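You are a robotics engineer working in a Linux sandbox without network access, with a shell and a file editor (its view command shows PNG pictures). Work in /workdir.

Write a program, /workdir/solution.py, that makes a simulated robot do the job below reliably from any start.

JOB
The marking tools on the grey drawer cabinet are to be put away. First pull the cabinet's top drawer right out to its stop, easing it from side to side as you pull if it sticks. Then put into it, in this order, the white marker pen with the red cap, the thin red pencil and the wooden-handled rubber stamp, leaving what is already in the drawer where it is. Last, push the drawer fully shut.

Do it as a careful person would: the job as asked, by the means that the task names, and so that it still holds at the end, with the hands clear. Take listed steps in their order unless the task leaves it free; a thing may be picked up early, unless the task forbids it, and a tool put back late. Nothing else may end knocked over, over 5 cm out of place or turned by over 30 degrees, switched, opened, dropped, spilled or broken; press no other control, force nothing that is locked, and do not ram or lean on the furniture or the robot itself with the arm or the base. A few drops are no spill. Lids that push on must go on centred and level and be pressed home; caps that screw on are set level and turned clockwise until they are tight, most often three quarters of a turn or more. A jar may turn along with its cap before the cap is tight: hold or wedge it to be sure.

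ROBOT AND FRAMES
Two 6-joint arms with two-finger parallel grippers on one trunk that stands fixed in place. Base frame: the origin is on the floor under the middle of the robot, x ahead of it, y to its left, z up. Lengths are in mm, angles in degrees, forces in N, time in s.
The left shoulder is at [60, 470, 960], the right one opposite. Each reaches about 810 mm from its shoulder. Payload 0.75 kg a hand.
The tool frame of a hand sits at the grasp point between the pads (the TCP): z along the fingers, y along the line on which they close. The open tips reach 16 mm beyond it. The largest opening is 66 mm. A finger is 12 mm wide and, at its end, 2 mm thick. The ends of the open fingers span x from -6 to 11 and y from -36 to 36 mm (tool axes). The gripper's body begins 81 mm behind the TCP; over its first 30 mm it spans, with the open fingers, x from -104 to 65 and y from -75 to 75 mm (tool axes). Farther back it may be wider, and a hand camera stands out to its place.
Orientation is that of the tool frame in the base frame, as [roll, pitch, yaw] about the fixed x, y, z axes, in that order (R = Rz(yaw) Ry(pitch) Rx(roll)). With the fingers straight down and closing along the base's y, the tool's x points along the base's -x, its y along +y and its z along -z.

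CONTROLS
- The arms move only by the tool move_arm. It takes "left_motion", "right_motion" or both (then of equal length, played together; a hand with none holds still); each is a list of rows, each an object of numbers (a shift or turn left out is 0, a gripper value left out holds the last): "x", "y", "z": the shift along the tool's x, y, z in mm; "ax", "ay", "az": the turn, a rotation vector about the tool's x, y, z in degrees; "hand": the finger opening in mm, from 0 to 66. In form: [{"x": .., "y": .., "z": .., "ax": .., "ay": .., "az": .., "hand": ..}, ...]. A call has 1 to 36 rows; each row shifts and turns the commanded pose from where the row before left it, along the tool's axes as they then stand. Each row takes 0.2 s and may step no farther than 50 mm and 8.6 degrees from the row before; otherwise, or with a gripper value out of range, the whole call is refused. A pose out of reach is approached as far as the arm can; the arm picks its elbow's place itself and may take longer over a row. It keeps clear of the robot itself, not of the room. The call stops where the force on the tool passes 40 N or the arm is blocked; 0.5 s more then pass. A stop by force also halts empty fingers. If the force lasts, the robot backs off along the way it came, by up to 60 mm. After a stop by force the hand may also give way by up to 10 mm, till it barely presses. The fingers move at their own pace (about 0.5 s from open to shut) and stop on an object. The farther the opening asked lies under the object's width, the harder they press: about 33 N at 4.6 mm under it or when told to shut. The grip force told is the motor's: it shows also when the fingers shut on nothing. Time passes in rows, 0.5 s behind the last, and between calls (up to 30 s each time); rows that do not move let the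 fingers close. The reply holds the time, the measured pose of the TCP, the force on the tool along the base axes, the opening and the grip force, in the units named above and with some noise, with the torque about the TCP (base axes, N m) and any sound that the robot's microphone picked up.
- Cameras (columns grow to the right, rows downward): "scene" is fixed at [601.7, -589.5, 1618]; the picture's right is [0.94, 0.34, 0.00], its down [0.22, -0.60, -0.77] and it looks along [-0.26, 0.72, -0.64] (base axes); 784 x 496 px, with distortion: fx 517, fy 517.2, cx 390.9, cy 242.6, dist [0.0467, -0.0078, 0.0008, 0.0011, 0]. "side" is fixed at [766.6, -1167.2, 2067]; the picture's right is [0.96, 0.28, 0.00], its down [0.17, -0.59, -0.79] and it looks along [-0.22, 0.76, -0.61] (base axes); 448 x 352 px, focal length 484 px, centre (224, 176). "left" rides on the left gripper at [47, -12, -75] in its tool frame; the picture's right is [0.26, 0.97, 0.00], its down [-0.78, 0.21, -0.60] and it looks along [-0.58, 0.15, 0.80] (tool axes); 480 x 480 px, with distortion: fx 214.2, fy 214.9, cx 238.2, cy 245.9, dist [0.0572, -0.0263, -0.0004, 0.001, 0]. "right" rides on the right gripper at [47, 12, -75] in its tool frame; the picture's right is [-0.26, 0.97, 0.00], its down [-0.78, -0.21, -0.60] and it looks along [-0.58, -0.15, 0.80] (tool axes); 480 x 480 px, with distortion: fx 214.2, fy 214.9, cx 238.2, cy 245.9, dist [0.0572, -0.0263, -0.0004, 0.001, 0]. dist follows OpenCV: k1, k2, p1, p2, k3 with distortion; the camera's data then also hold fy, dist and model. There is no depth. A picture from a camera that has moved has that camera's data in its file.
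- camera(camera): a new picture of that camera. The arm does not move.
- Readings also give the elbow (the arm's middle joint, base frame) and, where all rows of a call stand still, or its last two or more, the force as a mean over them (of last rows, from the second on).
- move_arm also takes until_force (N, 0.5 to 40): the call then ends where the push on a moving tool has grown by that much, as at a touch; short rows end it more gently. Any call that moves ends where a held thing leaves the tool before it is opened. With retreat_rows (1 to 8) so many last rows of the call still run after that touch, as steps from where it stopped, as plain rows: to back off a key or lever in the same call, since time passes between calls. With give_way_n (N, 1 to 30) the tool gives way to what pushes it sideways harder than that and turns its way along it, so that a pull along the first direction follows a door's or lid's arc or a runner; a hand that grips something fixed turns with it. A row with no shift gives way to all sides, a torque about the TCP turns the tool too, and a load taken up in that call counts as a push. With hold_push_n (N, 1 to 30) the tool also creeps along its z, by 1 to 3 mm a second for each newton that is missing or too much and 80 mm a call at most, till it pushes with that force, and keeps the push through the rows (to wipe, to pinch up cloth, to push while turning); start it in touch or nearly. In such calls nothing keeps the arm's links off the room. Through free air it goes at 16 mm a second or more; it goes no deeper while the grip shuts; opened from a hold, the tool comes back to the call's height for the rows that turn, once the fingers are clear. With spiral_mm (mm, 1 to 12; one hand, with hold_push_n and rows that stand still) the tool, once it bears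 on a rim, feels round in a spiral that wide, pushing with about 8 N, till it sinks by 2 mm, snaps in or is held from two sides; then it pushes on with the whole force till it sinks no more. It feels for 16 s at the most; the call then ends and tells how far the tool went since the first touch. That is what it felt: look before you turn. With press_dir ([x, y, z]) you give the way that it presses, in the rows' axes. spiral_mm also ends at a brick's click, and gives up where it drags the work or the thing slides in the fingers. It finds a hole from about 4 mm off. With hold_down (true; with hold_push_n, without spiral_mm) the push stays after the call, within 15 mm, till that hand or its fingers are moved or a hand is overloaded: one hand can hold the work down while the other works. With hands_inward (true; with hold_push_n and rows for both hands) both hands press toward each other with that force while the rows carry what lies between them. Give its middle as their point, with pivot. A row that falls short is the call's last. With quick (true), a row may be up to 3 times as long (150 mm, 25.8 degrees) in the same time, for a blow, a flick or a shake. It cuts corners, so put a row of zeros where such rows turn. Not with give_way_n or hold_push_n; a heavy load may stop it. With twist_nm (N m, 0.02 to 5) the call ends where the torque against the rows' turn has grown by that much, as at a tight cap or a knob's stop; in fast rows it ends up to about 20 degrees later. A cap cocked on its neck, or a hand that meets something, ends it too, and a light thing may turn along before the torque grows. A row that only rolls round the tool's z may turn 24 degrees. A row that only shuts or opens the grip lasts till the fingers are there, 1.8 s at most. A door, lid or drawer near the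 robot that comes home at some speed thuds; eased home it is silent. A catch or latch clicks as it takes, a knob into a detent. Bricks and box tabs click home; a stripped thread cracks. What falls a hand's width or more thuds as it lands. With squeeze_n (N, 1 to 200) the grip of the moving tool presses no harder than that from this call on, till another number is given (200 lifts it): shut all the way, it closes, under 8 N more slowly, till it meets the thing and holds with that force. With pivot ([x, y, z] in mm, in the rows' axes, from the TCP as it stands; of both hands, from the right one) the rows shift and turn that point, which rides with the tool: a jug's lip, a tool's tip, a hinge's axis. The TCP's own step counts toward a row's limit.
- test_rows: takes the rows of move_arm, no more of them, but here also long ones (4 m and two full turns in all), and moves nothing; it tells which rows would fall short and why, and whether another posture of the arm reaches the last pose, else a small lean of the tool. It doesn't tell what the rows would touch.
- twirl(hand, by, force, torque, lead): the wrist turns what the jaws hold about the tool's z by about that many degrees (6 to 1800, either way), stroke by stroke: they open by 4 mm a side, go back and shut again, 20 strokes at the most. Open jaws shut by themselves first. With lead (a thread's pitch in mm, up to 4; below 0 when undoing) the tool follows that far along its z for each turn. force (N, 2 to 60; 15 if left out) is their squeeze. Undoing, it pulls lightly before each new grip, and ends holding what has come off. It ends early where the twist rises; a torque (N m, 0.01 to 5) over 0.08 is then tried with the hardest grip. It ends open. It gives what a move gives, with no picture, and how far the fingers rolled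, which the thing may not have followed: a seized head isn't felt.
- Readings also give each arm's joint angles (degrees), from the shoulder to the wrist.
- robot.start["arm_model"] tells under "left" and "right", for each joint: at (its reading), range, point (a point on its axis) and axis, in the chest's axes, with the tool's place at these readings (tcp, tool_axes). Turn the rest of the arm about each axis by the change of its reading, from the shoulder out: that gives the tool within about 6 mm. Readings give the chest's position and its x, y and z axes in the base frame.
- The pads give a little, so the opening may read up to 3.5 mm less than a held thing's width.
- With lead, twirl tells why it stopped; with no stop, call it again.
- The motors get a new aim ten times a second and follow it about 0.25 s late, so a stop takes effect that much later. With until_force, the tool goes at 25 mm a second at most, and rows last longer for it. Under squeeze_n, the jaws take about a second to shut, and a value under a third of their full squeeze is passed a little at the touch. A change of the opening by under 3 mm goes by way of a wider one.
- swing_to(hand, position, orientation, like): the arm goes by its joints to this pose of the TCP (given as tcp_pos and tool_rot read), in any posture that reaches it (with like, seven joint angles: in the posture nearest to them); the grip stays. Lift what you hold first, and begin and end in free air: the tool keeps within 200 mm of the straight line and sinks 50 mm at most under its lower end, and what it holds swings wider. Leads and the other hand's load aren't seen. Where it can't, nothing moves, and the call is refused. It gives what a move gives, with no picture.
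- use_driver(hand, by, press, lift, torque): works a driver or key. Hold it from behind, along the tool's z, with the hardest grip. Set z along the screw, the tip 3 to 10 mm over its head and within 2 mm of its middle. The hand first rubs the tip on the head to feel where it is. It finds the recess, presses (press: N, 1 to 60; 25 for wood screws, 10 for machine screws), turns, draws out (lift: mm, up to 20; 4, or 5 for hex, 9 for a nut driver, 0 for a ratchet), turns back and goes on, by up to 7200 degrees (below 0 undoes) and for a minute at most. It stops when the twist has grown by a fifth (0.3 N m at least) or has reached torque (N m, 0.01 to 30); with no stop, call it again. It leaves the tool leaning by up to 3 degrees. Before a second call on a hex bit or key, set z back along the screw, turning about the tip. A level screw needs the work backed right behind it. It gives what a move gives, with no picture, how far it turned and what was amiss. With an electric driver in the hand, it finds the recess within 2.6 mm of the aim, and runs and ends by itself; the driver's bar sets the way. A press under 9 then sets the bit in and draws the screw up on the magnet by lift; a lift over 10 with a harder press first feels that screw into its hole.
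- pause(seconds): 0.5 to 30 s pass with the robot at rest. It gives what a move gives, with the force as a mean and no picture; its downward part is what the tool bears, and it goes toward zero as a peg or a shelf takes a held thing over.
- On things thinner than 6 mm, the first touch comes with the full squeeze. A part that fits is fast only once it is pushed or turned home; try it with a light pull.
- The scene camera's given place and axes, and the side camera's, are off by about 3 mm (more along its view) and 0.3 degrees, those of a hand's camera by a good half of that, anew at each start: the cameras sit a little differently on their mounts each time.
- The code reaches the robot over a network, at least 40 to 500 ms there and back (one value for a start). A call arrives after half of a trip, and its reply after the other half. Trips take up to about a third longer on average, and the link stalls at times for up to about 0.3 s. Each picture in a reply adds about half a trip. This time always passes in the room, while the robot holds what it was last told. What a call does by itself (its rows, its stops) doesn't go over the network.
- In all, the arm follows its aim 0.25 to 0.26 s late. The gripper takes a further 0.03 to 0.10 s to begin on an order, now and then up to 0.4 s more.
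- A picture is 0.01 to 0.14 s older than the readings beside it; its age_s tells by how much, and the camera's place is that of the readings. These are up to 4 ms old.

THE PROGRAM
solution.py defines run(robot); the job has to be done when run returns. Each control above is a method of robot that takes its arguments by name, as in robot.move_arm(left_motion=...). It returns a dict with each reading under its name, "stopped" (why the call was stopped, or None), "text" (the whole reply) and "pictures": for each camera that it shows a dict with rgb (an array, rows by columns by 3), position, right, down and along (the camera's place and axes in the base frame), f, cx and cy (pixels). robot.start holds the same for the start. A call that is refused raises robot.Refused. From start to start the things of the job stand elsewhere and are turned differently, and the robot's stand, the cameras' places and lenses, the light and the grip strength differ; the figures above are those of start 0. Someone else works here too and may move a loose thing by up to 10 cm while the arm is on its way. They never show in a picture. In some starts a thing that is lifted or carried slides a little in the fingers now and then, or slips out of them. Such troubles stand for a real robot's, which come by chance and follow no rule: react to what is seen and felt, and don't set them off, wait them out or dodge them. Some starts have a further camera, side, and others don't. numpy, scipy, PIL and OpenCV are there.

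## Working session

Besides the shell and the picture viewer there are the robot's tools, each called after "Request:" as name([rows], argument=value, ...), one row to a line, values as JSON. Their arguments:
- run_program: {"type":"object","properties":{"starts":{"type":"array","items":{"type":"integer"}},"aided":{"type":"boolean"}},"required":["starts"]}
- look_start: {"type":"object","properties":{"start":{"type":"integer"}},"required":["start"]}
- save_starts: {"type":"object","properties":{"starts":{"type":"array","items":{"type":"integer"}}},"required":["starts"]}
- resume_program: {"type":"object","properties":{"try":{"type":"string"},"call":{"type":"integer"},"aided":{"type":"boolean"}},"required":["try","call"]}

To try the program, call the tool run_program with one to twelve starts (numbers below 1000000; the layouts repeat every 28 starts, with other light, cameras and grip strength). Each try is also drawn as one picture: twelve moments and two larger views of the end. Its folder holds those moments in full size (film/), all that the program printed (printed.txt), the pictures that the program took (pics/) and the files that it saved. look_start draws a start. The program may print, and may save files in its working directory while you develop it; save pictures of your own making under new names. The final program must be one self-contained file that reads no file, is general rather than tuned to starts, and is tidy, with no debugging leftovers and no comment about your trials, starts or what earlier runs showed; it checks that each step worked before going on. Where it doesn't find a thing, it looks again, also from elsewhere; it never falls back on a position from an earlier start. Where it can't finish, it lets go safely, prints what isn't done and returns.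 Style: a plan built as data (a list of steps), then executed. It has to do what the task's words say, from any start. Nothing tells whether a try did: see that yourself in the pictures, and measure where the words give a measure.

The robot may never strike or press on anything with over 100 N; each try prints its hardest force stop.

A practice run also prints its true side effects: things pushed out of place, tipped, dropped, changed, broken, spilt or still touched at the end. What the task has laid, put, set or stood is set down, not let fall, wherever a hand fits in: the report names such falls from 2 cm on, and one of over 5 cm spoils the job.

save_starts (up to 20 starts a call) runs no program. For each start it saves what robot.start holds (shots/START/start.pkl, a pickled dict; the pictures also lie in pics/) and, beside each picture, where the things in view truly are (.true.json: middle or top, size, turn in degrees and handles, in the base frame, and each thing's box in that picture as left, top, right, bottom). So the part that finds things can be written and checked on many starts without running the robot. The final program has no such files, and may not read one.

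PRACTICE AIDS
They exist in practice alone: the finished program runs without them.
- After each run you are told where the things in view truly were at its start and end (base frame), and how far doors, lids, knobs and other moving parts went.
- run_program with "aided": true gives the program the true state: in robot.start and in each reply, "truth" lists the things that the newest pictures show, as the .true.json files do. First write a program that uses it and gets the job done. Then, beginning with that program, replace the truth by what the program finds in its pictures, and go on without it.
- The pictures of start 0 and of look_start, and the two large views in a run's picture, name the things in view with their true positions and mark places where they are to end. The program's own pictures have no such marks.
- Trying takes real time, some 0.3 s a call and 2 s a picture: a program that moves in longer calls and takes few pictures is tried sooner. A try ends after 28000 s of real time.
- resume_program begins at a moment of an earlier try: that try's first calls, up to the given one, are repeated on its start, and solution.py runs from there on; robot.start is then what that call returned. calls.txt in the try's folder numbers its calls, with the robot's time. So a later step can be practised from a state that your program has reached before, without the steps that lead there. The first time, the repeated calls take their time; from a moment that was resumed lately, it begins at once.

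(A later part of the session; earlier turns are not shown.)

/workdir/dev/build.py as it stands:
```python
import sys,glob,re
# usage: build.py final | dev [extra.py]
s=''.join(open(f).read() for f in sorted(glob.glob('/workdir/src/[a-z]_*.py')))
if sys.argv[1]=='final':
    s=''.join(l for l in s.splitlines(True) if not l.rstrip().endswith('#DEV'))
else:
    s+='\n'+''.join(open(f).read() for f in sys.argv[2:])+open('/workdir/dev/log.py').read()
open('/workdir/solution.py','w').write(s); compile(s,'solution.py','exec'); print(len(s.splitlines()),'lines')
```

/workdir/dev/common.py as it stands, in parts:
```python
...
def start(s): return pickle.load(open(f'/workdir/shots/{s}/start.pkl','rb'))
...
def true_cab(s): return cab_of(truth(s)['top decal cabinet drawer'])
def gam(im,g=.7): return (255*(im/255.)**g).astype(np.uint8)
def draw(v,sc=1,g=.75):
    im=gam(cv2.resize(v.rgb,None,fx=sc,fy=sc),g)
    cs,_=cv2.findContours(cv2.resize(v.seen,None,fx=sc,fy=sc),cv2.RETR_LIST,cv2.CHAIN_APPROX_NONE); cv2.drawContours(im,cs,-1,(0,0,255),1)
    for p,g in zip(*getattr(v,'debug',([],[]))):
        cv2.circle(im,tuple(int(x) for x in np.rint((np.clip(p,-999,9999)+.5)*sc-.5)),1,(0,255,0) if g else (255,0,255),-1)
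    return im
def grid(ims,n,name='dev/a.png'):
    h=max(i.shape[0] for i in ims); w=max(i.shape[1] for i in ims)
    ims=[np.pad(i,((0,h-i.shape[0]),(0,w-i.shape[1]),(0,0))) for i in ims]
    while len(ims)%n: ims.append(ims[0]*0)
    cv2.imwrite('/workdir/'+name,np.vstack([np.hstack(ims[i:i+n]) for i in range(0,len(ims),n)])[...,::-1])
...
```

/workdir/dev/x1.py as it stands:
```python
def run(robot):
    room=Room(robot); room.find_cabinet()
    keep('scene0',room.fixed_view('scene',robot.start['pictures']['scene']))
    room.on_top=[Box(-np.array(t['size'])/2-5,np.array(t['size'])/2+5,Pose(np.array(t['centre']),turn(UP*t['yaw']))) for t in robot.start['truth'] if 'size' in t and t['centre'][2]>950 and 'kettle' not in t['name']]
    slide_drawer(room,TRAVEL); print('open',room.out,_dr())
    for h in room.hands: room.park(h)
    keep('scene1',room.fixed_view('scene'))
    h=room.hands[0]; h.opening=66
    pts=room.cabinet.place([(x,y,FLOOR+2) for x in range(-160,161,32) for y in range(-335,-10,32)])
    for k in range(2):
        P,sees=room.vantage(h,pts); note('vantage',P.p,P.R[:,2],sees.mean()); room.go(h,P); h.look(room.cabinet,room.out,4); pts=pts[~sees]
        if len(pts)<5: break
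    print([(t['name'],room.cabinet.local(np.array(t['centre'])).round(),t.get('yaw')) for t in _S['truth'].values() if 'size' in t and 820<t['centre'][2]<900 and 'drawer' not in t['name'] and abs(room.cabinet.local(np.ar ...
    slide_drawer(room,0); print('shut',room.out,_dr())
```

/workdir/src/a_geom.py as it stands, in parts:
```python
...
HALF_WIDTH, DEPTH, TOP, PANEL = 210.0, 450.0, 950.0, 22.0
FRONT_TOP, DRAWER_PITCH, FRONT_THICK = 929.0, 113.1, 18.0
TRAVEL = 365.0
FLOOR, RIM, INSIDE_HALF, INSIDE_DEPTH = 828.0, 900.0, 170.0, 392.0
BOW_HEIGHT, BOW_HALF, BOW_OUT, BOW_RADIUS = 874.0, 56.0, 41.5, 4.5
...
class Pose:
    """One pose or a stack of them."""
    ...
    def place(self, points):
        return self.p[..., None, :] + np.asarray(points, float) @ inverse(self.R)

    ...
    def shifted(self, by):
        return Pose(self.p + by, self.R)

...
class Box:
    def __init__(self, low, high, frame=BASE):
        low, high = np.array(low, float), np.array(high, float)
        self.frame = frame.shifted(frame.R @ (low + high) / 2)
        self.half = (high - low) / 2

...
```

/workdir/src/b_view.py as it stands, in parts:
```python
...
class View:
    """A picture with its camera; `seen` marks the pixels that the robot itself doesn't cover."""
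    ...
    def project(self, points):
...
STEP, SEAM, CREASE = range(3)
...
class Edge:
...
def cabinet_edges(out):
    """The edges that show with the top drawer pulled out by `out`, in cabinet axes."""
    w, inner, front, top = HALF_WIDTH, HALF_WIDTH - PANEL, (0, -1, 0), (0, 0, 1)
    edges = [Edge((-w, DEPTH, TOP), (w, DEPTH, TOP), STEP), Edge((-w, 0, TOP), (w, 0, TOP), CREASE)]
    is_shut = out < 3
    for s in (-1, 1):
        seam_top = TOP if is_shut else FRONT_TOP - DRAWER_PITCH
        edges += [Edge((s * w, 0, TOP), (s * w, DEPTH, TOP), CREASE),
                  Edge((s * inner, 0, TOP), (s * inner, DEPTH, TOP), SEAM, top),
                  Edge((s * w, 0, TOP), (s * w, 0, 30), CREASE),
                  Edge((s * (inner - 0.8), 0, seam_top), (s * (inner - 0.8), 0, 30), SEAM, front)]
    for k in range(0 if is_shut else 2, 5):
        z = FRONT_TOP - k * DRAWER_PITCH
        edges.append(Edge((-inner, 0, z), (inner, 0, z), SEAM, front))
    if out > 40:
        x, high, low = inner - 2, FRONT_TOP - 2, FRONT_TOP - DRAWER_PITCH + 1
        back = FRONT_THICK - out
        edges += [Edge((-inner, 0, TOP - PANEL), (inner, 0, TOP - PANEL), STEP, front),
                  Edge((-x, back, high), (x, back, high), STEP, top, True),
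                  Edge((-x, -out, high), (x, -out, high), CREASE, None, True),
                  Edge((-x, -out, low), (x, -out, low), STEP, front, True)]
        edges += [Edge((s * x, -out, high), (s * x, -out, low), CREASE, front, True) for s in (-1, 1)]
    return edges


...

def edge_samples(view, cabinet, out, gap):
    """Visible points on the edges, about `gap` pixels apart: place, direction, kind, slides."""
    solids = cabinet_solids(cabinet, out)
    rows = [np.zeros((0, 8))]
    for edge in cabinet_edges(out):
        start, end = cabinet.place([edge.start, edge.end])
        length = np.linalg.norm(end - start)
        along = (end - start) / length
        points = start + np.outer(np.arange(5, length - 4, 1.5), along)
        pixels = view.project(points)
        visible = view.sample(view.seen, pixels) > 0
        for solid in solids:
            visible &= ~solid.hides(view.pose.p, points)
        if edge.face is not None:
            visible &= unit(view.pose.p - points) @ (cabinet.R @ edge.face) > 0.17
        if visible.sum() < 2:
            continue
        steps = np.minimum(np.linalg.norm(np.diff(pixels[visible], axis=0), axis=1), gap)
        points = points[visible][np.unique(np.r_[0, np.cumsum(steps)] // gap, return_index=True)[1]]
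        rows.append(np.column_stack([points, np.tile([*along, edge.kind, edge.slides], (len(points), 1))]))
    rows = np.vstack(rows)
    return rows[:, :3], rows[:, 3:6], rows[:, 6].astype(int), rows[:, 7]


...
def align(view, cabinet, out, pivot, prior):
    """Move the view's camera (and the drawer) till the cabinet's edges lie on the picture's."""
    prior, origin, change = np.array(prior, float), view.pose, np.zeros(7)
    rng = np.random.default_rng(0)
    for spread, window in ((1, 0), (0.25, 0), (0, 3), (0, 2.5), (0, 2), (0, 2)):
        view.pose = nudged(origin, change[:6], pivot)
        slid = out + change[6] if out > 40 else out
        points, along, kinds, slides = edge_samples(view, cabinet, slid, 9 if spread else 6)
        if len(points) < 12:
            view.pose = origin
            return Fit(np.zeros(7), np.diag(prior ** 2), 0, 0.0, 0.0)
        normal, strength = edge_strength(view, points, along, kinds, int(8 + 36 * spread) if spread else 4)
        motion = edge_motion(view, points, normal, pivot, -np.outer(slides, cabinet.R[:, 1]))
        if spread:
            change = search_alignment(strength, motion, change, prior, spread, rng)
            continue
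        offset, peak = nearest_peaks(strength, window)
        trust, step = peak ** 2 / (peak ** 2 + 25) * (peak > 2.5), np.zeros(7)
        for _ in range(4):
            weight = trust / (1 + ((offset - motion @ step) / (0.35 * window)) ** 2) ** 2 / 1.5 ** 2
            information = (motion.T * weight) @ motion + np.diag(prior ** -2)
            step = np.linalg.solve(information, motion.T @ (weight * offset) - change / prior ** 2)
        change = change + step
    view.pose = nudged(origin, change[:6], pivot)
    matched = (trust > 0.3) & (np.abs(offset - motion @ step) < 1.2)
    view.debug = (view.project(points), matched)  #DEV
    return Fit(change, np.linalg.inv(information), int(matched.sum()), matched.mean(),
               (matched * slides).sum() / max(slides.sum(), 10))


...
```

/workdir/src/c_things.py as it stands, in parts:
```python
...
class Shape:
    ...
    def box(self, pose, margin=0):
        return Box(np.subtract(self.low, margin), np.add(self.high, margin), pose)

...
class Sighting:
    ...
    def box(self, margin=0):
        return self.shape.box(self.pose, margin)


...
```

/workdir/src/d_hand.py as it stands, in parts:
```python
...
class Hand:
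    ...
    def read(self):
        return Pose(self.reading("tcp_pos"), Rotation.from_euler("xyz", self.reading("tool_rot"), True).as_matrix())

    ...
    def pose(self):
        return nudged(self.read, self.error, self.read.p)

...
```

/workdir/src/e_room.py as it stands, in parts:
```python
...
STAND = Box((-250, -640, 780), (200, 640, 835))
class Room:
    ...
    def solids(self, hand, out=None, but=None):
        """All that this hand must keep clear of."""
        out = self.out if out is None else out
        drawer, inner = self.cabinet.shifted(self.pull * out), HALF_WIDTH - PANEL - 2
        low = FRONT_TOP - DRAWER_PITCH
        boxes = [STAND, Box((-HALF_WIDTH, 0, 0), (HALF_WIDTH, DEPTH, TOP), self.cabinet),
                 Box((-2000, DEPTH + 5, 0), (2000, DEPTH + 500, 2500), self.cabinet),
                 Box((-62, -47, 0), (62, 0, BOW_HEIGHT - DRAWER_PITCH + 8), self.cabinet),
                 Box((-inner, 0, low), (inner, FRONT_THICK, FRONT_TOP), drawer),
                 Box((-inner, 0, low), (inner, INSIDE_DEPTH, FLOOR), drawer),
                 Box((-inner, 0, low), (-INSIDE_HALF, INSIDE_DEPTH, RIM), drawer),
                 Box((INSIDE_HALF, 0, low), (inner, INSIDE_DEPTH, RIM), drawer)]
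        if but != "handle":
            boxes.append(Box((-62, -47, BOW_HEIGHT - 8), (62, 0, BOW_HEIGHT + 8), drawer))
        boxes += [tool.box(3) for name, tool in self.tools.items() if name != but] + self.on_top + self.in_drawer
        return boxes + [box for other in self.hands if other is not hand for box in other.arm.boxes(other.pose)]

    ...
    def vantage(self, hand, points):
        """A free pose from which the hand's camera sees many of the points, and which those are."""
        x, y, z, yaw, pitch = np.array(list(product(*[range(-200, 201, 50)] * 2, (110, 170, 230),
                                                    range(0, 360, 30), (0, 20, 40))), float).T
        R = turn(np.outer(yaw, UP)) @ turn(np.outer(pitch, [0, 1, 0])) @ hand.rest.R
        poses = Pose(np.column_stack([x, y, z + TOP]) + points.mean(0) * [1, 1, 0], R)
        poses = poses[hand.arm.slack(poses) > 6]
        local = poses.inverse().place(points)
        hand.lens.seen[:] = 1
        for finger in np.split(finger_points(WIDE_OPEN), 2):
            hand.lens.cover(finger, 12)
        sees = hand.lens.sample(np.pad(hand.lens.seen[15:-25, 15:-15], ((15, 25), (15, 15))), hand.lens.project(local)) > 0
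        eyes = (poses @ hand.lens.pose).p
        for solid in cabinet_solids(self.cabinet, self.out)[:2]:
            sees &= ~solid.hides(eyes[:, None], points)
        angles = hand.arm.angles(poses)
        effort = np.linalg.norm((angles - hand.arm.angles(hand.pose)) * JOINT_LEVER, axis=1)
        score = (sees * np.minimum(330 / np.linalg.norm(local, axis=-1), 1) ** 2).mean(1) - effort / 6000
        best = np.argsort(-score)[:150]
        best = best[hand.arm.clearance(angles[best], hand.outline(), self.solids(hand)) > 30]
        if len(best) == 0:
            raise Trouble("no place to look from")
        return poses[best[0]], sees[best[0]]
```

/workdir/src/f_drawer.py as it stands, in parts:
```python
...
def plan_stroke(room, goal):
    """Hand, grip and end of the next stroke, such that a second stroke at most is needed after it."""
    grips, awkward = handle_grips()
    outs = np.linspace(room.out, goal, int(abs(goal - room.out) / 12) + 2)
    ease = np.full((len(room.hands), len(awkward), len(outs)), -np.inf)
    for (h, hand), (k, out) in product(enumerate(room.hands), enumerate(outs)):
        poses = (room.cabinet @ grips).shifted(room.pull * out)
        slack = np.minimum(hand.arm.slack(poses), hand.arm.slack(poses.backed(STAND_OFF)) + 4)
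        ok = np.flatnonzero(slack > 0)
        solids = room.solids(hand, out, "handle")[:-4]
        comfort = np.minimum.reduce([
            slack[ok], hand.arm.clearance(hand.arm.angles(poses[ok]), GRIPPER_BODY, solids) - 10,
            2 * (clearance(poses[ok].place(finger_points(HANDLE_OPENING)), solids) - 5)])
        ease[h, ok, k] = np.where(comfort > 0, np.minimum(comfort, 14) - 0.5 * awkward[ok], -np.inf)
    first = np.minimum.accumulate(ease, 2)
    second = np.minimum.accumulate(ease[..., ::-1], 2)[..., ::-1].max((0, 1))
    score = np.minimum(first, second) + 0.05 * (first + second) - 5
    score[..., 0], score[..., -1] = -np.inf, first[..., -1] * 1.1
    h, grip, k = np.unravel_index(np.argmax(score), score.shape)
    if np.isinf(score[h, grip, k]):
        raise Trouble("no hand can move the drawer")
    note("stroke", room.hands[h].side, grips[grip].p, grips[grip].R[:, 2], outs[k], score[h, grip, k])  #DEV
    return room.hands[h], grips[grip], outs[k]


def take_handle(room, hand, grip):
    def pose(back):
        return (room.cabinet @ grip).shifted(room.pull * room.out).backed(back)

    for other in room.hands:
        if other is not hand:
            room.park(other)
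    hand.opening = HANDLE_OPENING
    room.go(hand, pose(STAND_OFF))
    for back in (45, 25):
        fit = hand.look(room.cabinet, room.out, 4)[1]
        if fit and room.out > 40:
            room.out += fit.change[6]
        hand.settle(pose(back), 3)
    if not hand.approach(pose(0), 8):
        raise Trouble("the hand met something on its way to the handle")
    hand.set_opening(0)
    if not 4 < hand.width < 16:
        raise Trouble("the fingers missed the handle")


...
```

```bash
cd /workdir; cut -c1-250 runs/007_start0/log.txt; cat >> dev/common.py <<'E'

def loadlog(run):
    out=[]
    for e in pickle.load(open(f'/workdir/runs/{run}/log.pkl','rb')):
        v=View.__new__(View); v.__dict__.update(e['view']); v.pose=Pose(*e['pose']); v.grey=np.log(v.rgb.astype(np.float32).mean(2)+12)
        v.tag=e['tag']; v.truth=e['truth']; v.out=e['out']; v.cab=e['cab'] and Pose(*e['cab']); out.append(v)
    return out
E
cat > dev/show.py <<'E'
exec(open('/workdir/dev/common.py').read())
L=loadlog(sys.argv[1]); print([v.tag for v in L])
sel=[v for v in L if not sys.argv[2:] or v.tag in sys.argv[2:] or v.tag[4:] in sys.argv[2:]]
grid([draw(v,1,.6) for v in sel],min(3,len(sel)))
E
python dev/show.py 007_start0 1 2 3 4
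```

```text
cabinet [496.9 187.4   0. ] 359.71
stroke left [-21.5 -43.6 876.5] [ 0.7  0.5 -0.5] 35.32 6.3
 32.7 r park/go/travel n14  [ 294.5 -473.  1157.2] lag [-4.5  3.   3. ] F [11.6  0.5 11.1] w 66.0 dr 0.0
 35.4 l take_handle/go/travel n10  [406.6  94.3 926.7] lag [-0.3 -3.4 -1. ] F [-7.9 18.1  1.7] w 36.1 dr 0.0
 look1 l err [0. 0. 0. 0. 0. 0.] chg [ 0.2 -5.4  8.2  1.1 -2.8 -0.1  0. ] sd [5.2 0.8 0.3 0.2 0.2 0.4 4. ] 142 0.54 0.0
 37.5 l settle/approach/shift n4  [444.5 114.2 902.7] lag [-0.5  2.4 -5.1] F [ 1.5 -4.   3.7] w 36.1 dr 0.0
 38.4 l settle/approach/shift n1  [445.6 119.7 897.8] lag [-1.8  2.6 -4.4] F [ 0.3 -0.2  4.1] w 36.1 dr 0.0
 look2 l err [ 0.2 -5.4  8.2  1.1 -2.8 -0.1] chg [-0.  -0.3 -0.2  0.1  0.4 -0.   0. ] sd [2.4 0.4 0.4 0.2 0.3 0.3 4. ] 91 0.41 0.0
 39.8 l settle/approach/shift n1  [457.1 131.3 889.8] lag [-0.7  1.9 -5.4] F [ 0.6 -2.7  5. ] w 36.1 dr 0.0
 41.2 l take_handle/approach/shift n4  [475.2 143.9 875.7] lag [-0.4  1.7 -4.6] F [ 0.4 -1.6  4.4] w 36.1 dr 0.0
 42.7 l slide_drawer/take_handle/set_opening n2  [475.4 144.  874.9] lag [-0.6  1.6 -3.8] F [ 0.6 -5.4  5.7] w 10.8 dr 0.3
 44.4 l slide_drawer/haul/shift n5  [475.6 143.1 875. ] lag [-0.2 -5.5 -0.1] F [-11.8  15.8   4.1] w 10.8 dr 1.1
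out 0.9
 46.5 l slide_drawer/haul/shift n7 {'until_force': 25} [476.4 106.6 875. ] lag [-0.7 -3.4  0. ] F [-14.9  21.9   4.3] w 10.8 dr 37.1
out 37.4
 48.6 l slide_drawer/leave_handle/set_opening n2  [476.4 106.4 875.1] lag [ 0.   0.2 -0.1] F [ 1.3 -1.7 -1.1] w 35.9 dr 37.3
 50.3 l slide_drawer/leave_handle/shift n5  [430.9  69.8 903.1] lag [-1.1  0.1  9.1] F [-3.9 13.2 -2.4] w 35.9 dr 37.3
stroke right [-17.5 -39.2 873.3] [ 0.3  0.9 -0.3] 365.0 11.65
 62.4 l park/go/travel n18  [ 297.8  469.8 1156. ] lag [-7.8  0.2  4.2] F [11.1  0.1  7.2] w 35.9 dr 37.3
 69.4 r take_handle/go/travel n30  [452.9  18.6 911.4] lag [ 1.2  1.5 -4.4] F [-11.1 -12.4   5. ] w 36.1 dr 37.3
 look3 r err [0. 0. 0. 0. 0. 0.] chg [-2.9  1.  -1.4 -0.4 -1.5  2.9  0. ] sd [3.6 1.8 1.5 0.4 0.4 0.5 4. ] 80 0.75 0.0
 71.3 r settle/approach/shift n3  [468.9  69.7 887.9] lag [ 0.3  1.8 -3.8] F [-12.4 -15.4   5.1] w 36.1 dr 37.3
 look4 r err [-2.9  1.  -1.4 -0.4 -1.5  2.9] chg [ 0.7  1.1  0.2 -0.2 -0.2 -0.1  0. ] sd [2.3 0.9 1.  0.3 0.3 0.3 4. ] 82 0.77 0.0
 72.6 r settle/approach/shift n1  [472.3  88.  882.2] lag [ 1.1  1.8 -4.3] F [-12.4 -15.7   5.9] w 36.1 dr 37.3
 74.0 r take_handle/approach/shift n4  [481.4 111.7 873.4] lag [-0.8  0.8 -4.3] F [-12.3 -17.6   6.3] w 36.1 dr 37.3
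 75.3 r slide_drawer/take_handle/set_opening n2  [481.6 112.  873.3] lag [-1.   0.5 -4.2] F [ -9.1 -12.3   5.2] w 7.3 dr 37.3
 77.0 r slide_drawer/haul/shift n5  [481.6 108.9 873.2] lag [ 0.  -4.4  0.1] F [14.5 20.1 -4.2] w 7.3 dr 40.3
out 40.5
 80.3 r slide_drawer/haul/shift n13 {'until_force': 25} [481.3  50.6 872.6] lag [ 0.4 -6.1  0.6] F [16.5 19.  -3.4] w 7.3 dr 98.2
out 98.8
 83.5 r slide_drawer/haul/shift n13 {'until_force': 25} [481.4  -9.1 872.2] lag [ 0.  -6.4  0.4] F [16.3 16.2 -4.7] w 7.3 dr 157.6
out 158.5
 86.8 r slide_drawer/haul/shift n13 {'until_force': 25} [481.3 -67.  872.1] lag [ 0.2 -8.5  0.1] F [12.8 13.3  0. ] w 7.3 dr 215.3
out 216.4
 90.1 r slide_drawer/haul/shift n13 {'until_force': 25} [ 481.1 -126.2  871.6] lag [ 0.3 -9.3  0.5] F [13.2 11.9  0.1] w 7.3 dr 274.3
out 275.6
 93.4 r slide_drawer/haul/shift n13 {'until_force': 25} [ 480.7 -184.7  871.5] lag [  0.5 -10.8   0.1] F [11.6  9.4  0. ] w 7.3 dr 332.6
out 334.1
 94.8 r slide_drawer/haul/shift n4 {'until_force': 25} [ 480.5 -200.2  871.4] lag [  0.2 -11.2   0.1] F [11.4  9.2 -0.8] w 7.3 dr 348.3
out 349.6
 98.3 r slide_drawer/haul/shift n18 {'until_force': 14} [ 480.4 -216.8  871.3] lag [  0.2 -29.6   0.1] F [-2.6 -1.8  1.6] w 7.3 dr 365.0 stopped in row 14 (right hand): the force on the tool changed by as much as was asked; the commanded pose now lie
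out 366.2
 99.6 r slide_drawer/leave_handle/set_opening n2  [ 482.6 -217.7  870.1] lag [-2.2  0.9  1.2] F [ 1.5 -0.4 -1.8] w 36.3 dr 365.0
 101.3 r slide_drawer/leave_handle/shift n5  [ 462.  -278.3  886.3] lag [-1.3 -1.6  8.1] F [ 12.8   2.2 -10.1] w 36.3 dr 365.0
 107.7 r park/go/travel n28  [ 291.  -466.1 1157.1] lag [-1.  -3.9  3.1] F [ 1.7  1.3 -9.2] w 36.3 dr 365.0
vantage [ 447.2  162.4 1060. ] [ 0.3 -0.6 -0.8] 0.88
 112.7 l run/go/travel n19  [ 449.   161.5 1060.6] lag [-1.8  0.9 -0.6] F [-3.2  3.1  2.8] w 65.8 dr 365.0
 look5 l err [ 0.2 -5.7  8.   1.2 -2.4 -0.2] chg [ 2.7  7.4  4.2  0.4  0.2 -0.6 -2.7] sd [2.8 0.9 2.8 0.5 0.6 0.1 3.7] 100 0.67 0.17
vantage [ 419.6  185.5 1060. ] [ 0.2 -0.3 -0.9] 0.93
 114.6 l run/go/travel n3  [ 421.3  183.9 1057.7] lag [-1.7  1.5  2.3] F [-11.7   9.1  -6.3] w 65.8 dr 365.0
 look6 l err [ 2.8  4.3  8.5  1.  -1.1 -0.7] chg [ 0.7  1.4 -0.6  1.7 -0.5  0.7  0. ] sd [2.  0.6 2.2 0.3 0.7 0.1 4. ] 124 0.87 0.0
cpu 39.46
['scene0', 'look1', 'look2', 'look3', 'look4', 'scene1', 'look5', 'look6']
```

View /workdir/dev/a.png

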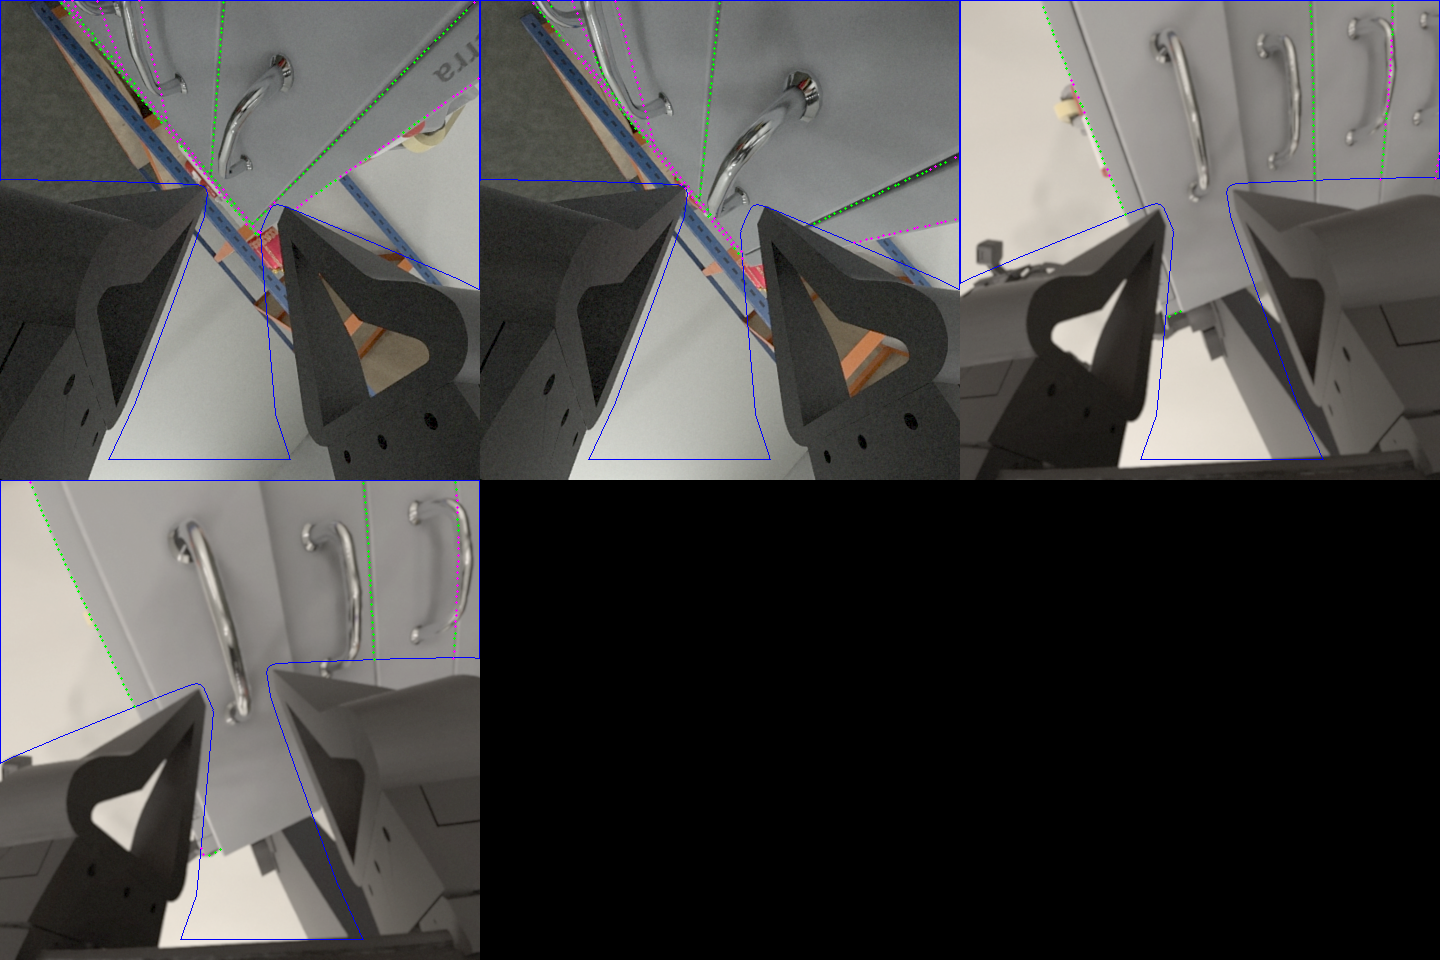

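```bash
cd /workdir; grep -n "changed by" runs/007_start0/calls.txt | cut -c1-600; tail -12 runs/007_start0/calls.txt | cut -c1-300; cat > dev/t11.py <<'E'
exec(open('/workdir/dev/common.py').read())
L=loadlog('007_start0')
grid([draw(v,1.6,.55) for v in L[-2:]],2)
E
python dev/t11.py
```

```text
26 90.1 s move_arm
27 93.4 s move_arm
28 94.8 s move_arm
29 98.3 s move_arm
30 99.6 s move_arm
31 101.3 s move_arm
32 107.7 s move_arm
33 107.9 s camera
34 112.7 s move_arm
35 112.8 s camera
36 114.6 s move_arm
37 114.8 s camera
```

View /workdir/dev/a.png

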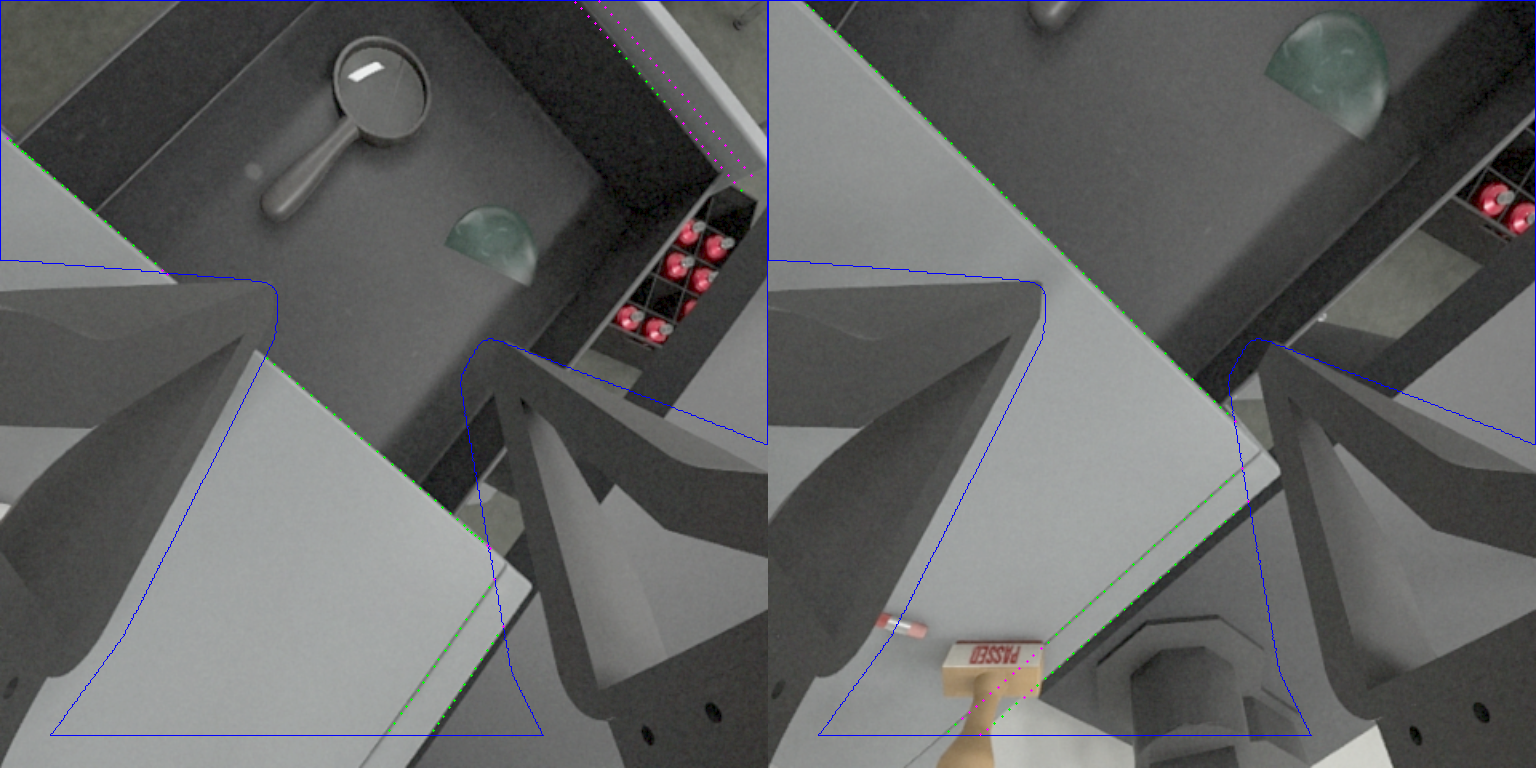

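```bash
cd /workdir; cat > dev/t11.py <<'E'
exec(open('/workdir/dev/common.py').read())
def lines(v,C,out,sc,crop=None,g=.55):
    im=gam(cv2.resize(v.rgb,None,fx=sc,fy=sc,interpolation=cv2.INTER_CUBIC),g)
    def ln(a,b,col):
        for p in v.project(C.place(np.linspace(a,b,40))): cv2.circle(im,tuple(np.rint((np.clip(p,-999,9999)+.5)*sc-.5).astype(int).tolist()),1,col,-1)
    for e in cabinet_edges(out): ln(e.start,e.end,(255,0,255) if e.slides else (0,255,0))
    for s in(-1,1):
        ln((s*170,18-out,900),(s*170,0,900),(255,255,0)); ln((s*170,18-out,828),(s*170,0,828),(0,255,255))
    ln((-170,19-out,828),(170,19-out,828),(0,255,255)); ln((-170,411-out,828),(170,411-out,828),(0,255,255))
    return im if crop is None else im[int(crop[1]*sc):int(crop[3]*sc),int(crop[0]*sc):int(crop[2]*sc)]
if __name__=='__main__':
  L=pickle.load(open('/workdir/runs/006_start3/log.pkl','rb')); d=L[-1][1]; C=true_cab(3)
  v=View(start(3)['pictures']['scene']); f=align(v,C,0,v.pose.p,(5,5,5,.4,.4,.4,1)); print(f.change,f.share)
  v2=View(d['pictures']['scene']); v2.pose=v.pose
  grid([lines(v2,C,365,4,(330,200,730,496))],1)
E
python dev/t11.py
```

```text
[ 0.7 -2.4  1.4 -0.1 -0.  -0.2  0. ] 0.8732673267326733
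```

View /workdir/dev/a.png

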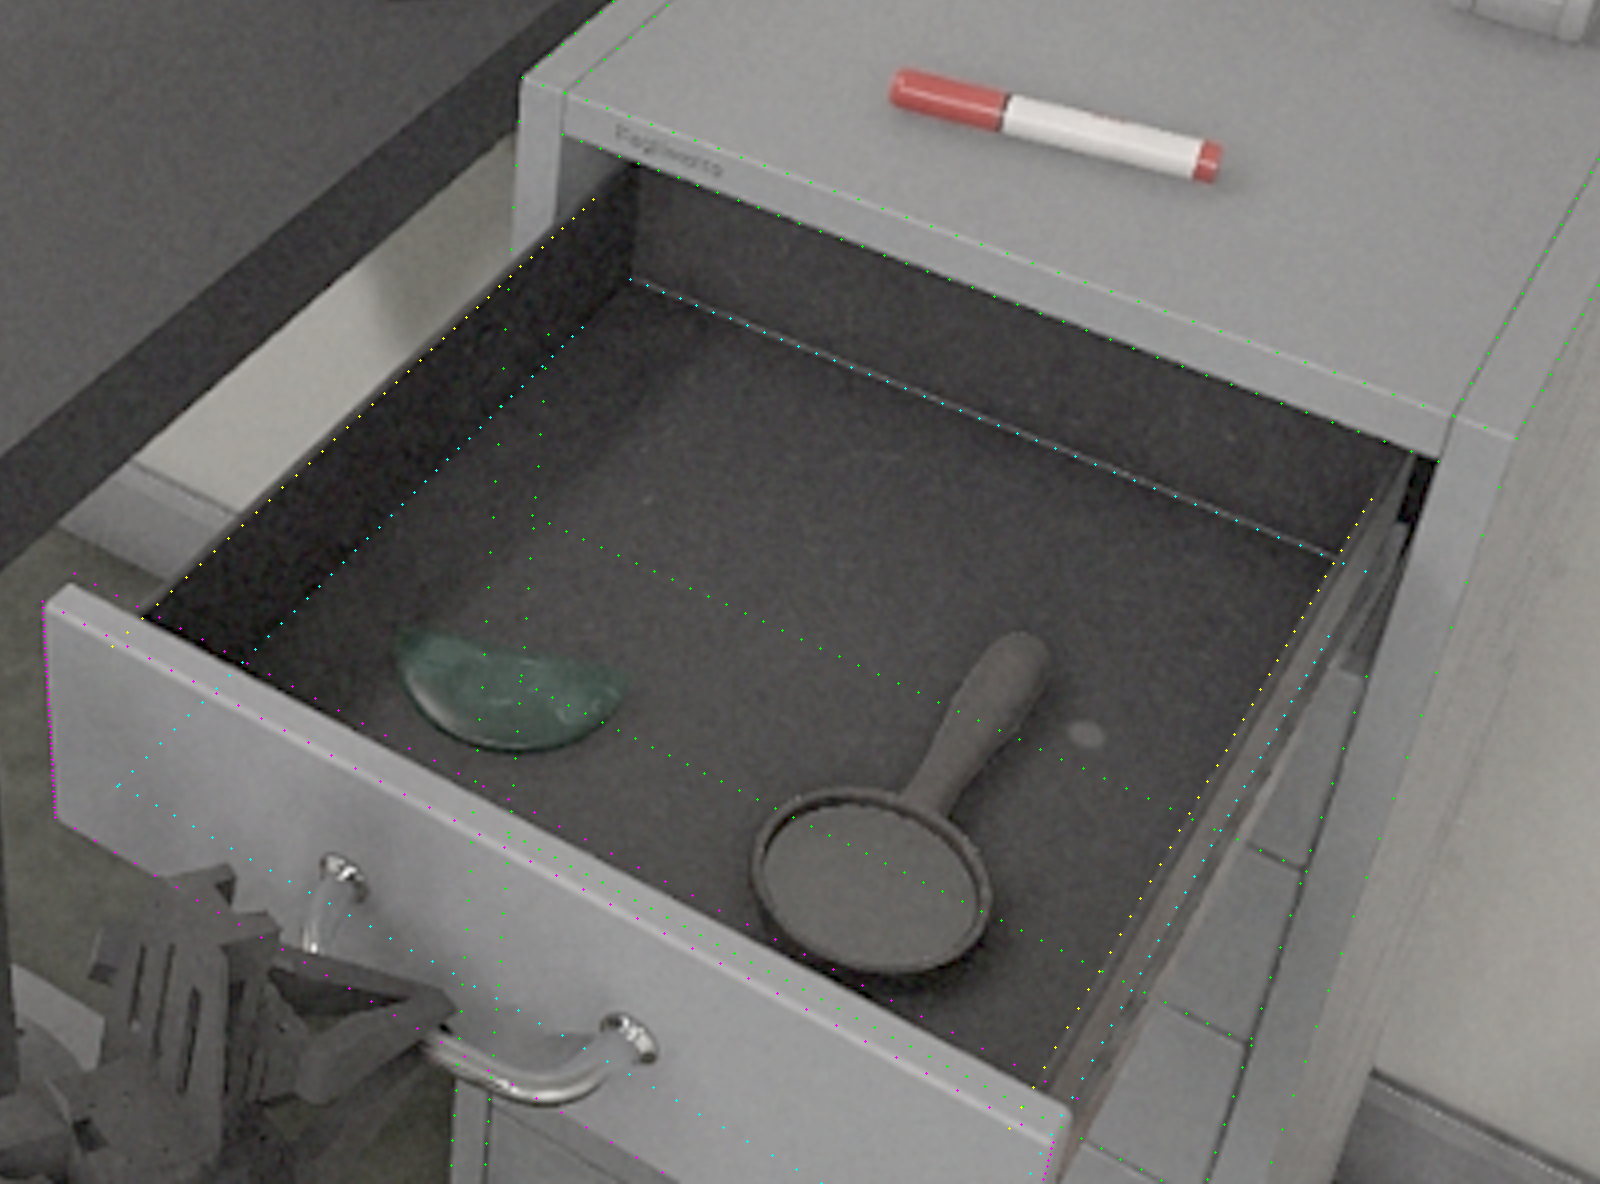

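```bash
cd /workdir; python - <<'E'
s=open('src/b_view.py').read()
old=s[s.index("    if out > 40:\n        x, high, low"):s.index("def edge_samples")]
new='''    if is_shut:
        return edges
    x, high, low = inner - 2, FRONT_TOP - 2, FRONT_TOP - DRAWER_PITCH + 1
    w, near, far = INSIDE_HALF, FRONT_THICK - out, FRONT_THICK + INSIDE_DEPTH - out
    edges += [Edge((-inner, 0, TOP - PANEL), (inner, 0, TOP - PANEL), STEP, front),
              Edge((-x, near, high), (x, near, high), CREASE, top, True),
              Edge((-x, -out, high), (x, -out, high), CREASE, None, True),
              Edge((-x, -out, low), (x, -out, low), STEP, front, True),
              Edge((-w, near, RIM), (w, near, RIM), STEP, (0, 1, 0), True),
              Edge((-w, far, FLOOR), (w, far, FLOOR), CREASE, top, True)]
    for s in (-1, 1):
        edges += [Edge((s * x, -out, high), (s * x, -out, low), CREASE, front, True),
                  Edge((s * (w + 1), near, RIM), (s * (w + 1), far, RIM), CREASE, top, True),
                  Edge((s * w, near, FLOOR), (s * w, far, FLOOR), CREASE, top, True)]
    return edges


def cabinet_solids(cabinet, out):
    """The cabinet's top and body, and the front, floor and sides of its top drawer."""
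    drawer, x = cabinet.shifted(-out * cabinet.R[:, 1]), HALF_WIDTH - PANEL - 2
    low, far = FRONT_TOP - DRAWER_PITCH + 1, FRONT_THICK + INSIDE_DEPTH
    boxes = [Box((-HALF_WIDTH, 0, TOP - PANEL), (HALF_WIDTH, DEPTH, TOP), cabinet),
             Box((-HALF_WIDTH, 0, 0), (HALF_WIDTH, DEPTH, FLOOR), cabinet),
             Box((-x, 0, low), (x, FRONT_THICK, FRONT_TOP - 2), drawer),
             Box((-x, 0, low), (x, far, FLOOR), drawer),
             Box((-x, far, low), (x, far + 30, TOP), drawer)]
    for s in (-1, 1):
        boxes += [Box((s * (x + 2), 0, 0), (s * HALF_WIDTH, DEPTH, TOP), cabinet),
                  Box((s * INSIDE_HALF, 0, low), (s * (INSIDE_HALF + 4), far, RIM), drawer)]
    return boxes


'''
s=s.replace(old,new)
s=s.replace("slid = out + change[6] if out > 40 else out","slid = out + change[6] if out > 10 else out")
open('src/b_view.py','w').write(s)
s=open('src/a_geom.py').read()
s=s.replace("self.half = (high - low) / 2","self.half = np.abs(high - low) / 2").replace("929.0, 113.1, 18.0","929.0, 113.1, 15.0")
open('src/a_geom.py','w').write(s)
E
cat > dev/t12.py <<'E'
exec(open('/workdir/dev/t11.py').read().split("if __name__")[0])
L=loadlog('007_start0'); ims=[]
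for v in L[-2:]:
    f=align(v,v.cab,365,v.pivot,(7,7,6,2.8,2.8,2.8,1)); print(f.change,f.matched,f.share,f.drawer_share,np.sqrt(np.diag(f.doubt)))
    ims.append(draw(v,1.6,.55))
grid(ims,2)
E
python dev/t12.py
```

```text
[ -3.9  -2.  -16.3   1.3   2.1  -0.    0. ] 219 0.8021978021978022 0.7471910112359551 [1.3 0.3 0.4 0.1 0.2 0.1 0.9]
[ -0.9   1.3 -10.8  -0.4   2.4   0.1   0. ] 193 0.8143459915611815 0.782608695652174 [2.6 0.3 1.4 0.3 0.5 0.1 1. ]
```

View /workdir/dev/a.png

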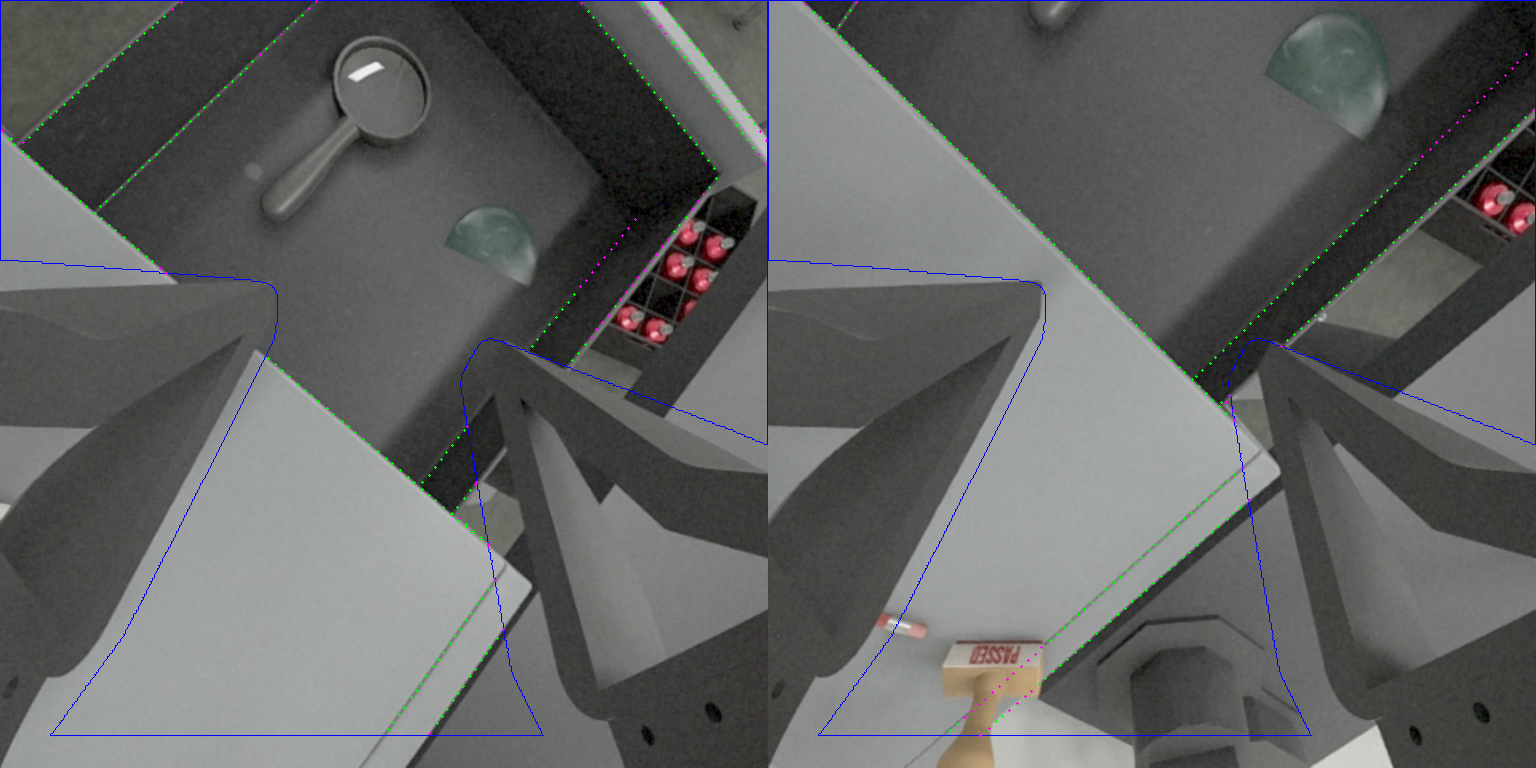

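```bash
cd /workdir; python - <<'E'
s=open('src/e_room.py').read()
old=s[s.index("        drawer, inner = self.cabinet.shifted"):s.index("        boxes += [tool.box(3)")]
new='''        boxes = cabinet_solids(self.cabinet, out) + [
            STAND, Box((-2000, DEPTH + 5, 0), (2000, DEPTH + 500, 2500), self.cabinet),
            Box((-62, -47, 0), (62, 0, BOW_HEIGHT - DRAWER_PITCH + 8), self.cabinet)]
        if but != "handle":
            boxes.append(Box((-62, -47 - out, BOW_HEIGHT - 8), (62, -out, BOW_HEIGHT + 8), self.cabinet))
'''
s=s.replace(old,new).replace("cabinet_solids(self.cabinet, self.out)[:2]","cabinet_solids(self.cabinet, self.out)")
open('src/e_room.py','w').write(s)
s=open('src/f_drawer.py').read()
s=s.replace("0.05 * (first + second) - 5","0.05 * (first + second) - 10").replace("room.out > 40","room.out > 10")
open('src/f_drawer.py','w').write(s)
s=open('dev/x1.py').read()
s=s.replace("if 'size' in t and 820<","if 'size' in t and 'centre' in t and 820<")
open('dev/x1.py','w').write(s)
s=open('dev/log.py').read()
s=s.replace("x[:150]","x[:330]")
open('dev/log.py','w').write(s)
E
python dev/build.py dev dev/x1.py
```

```text
1104 lines
```

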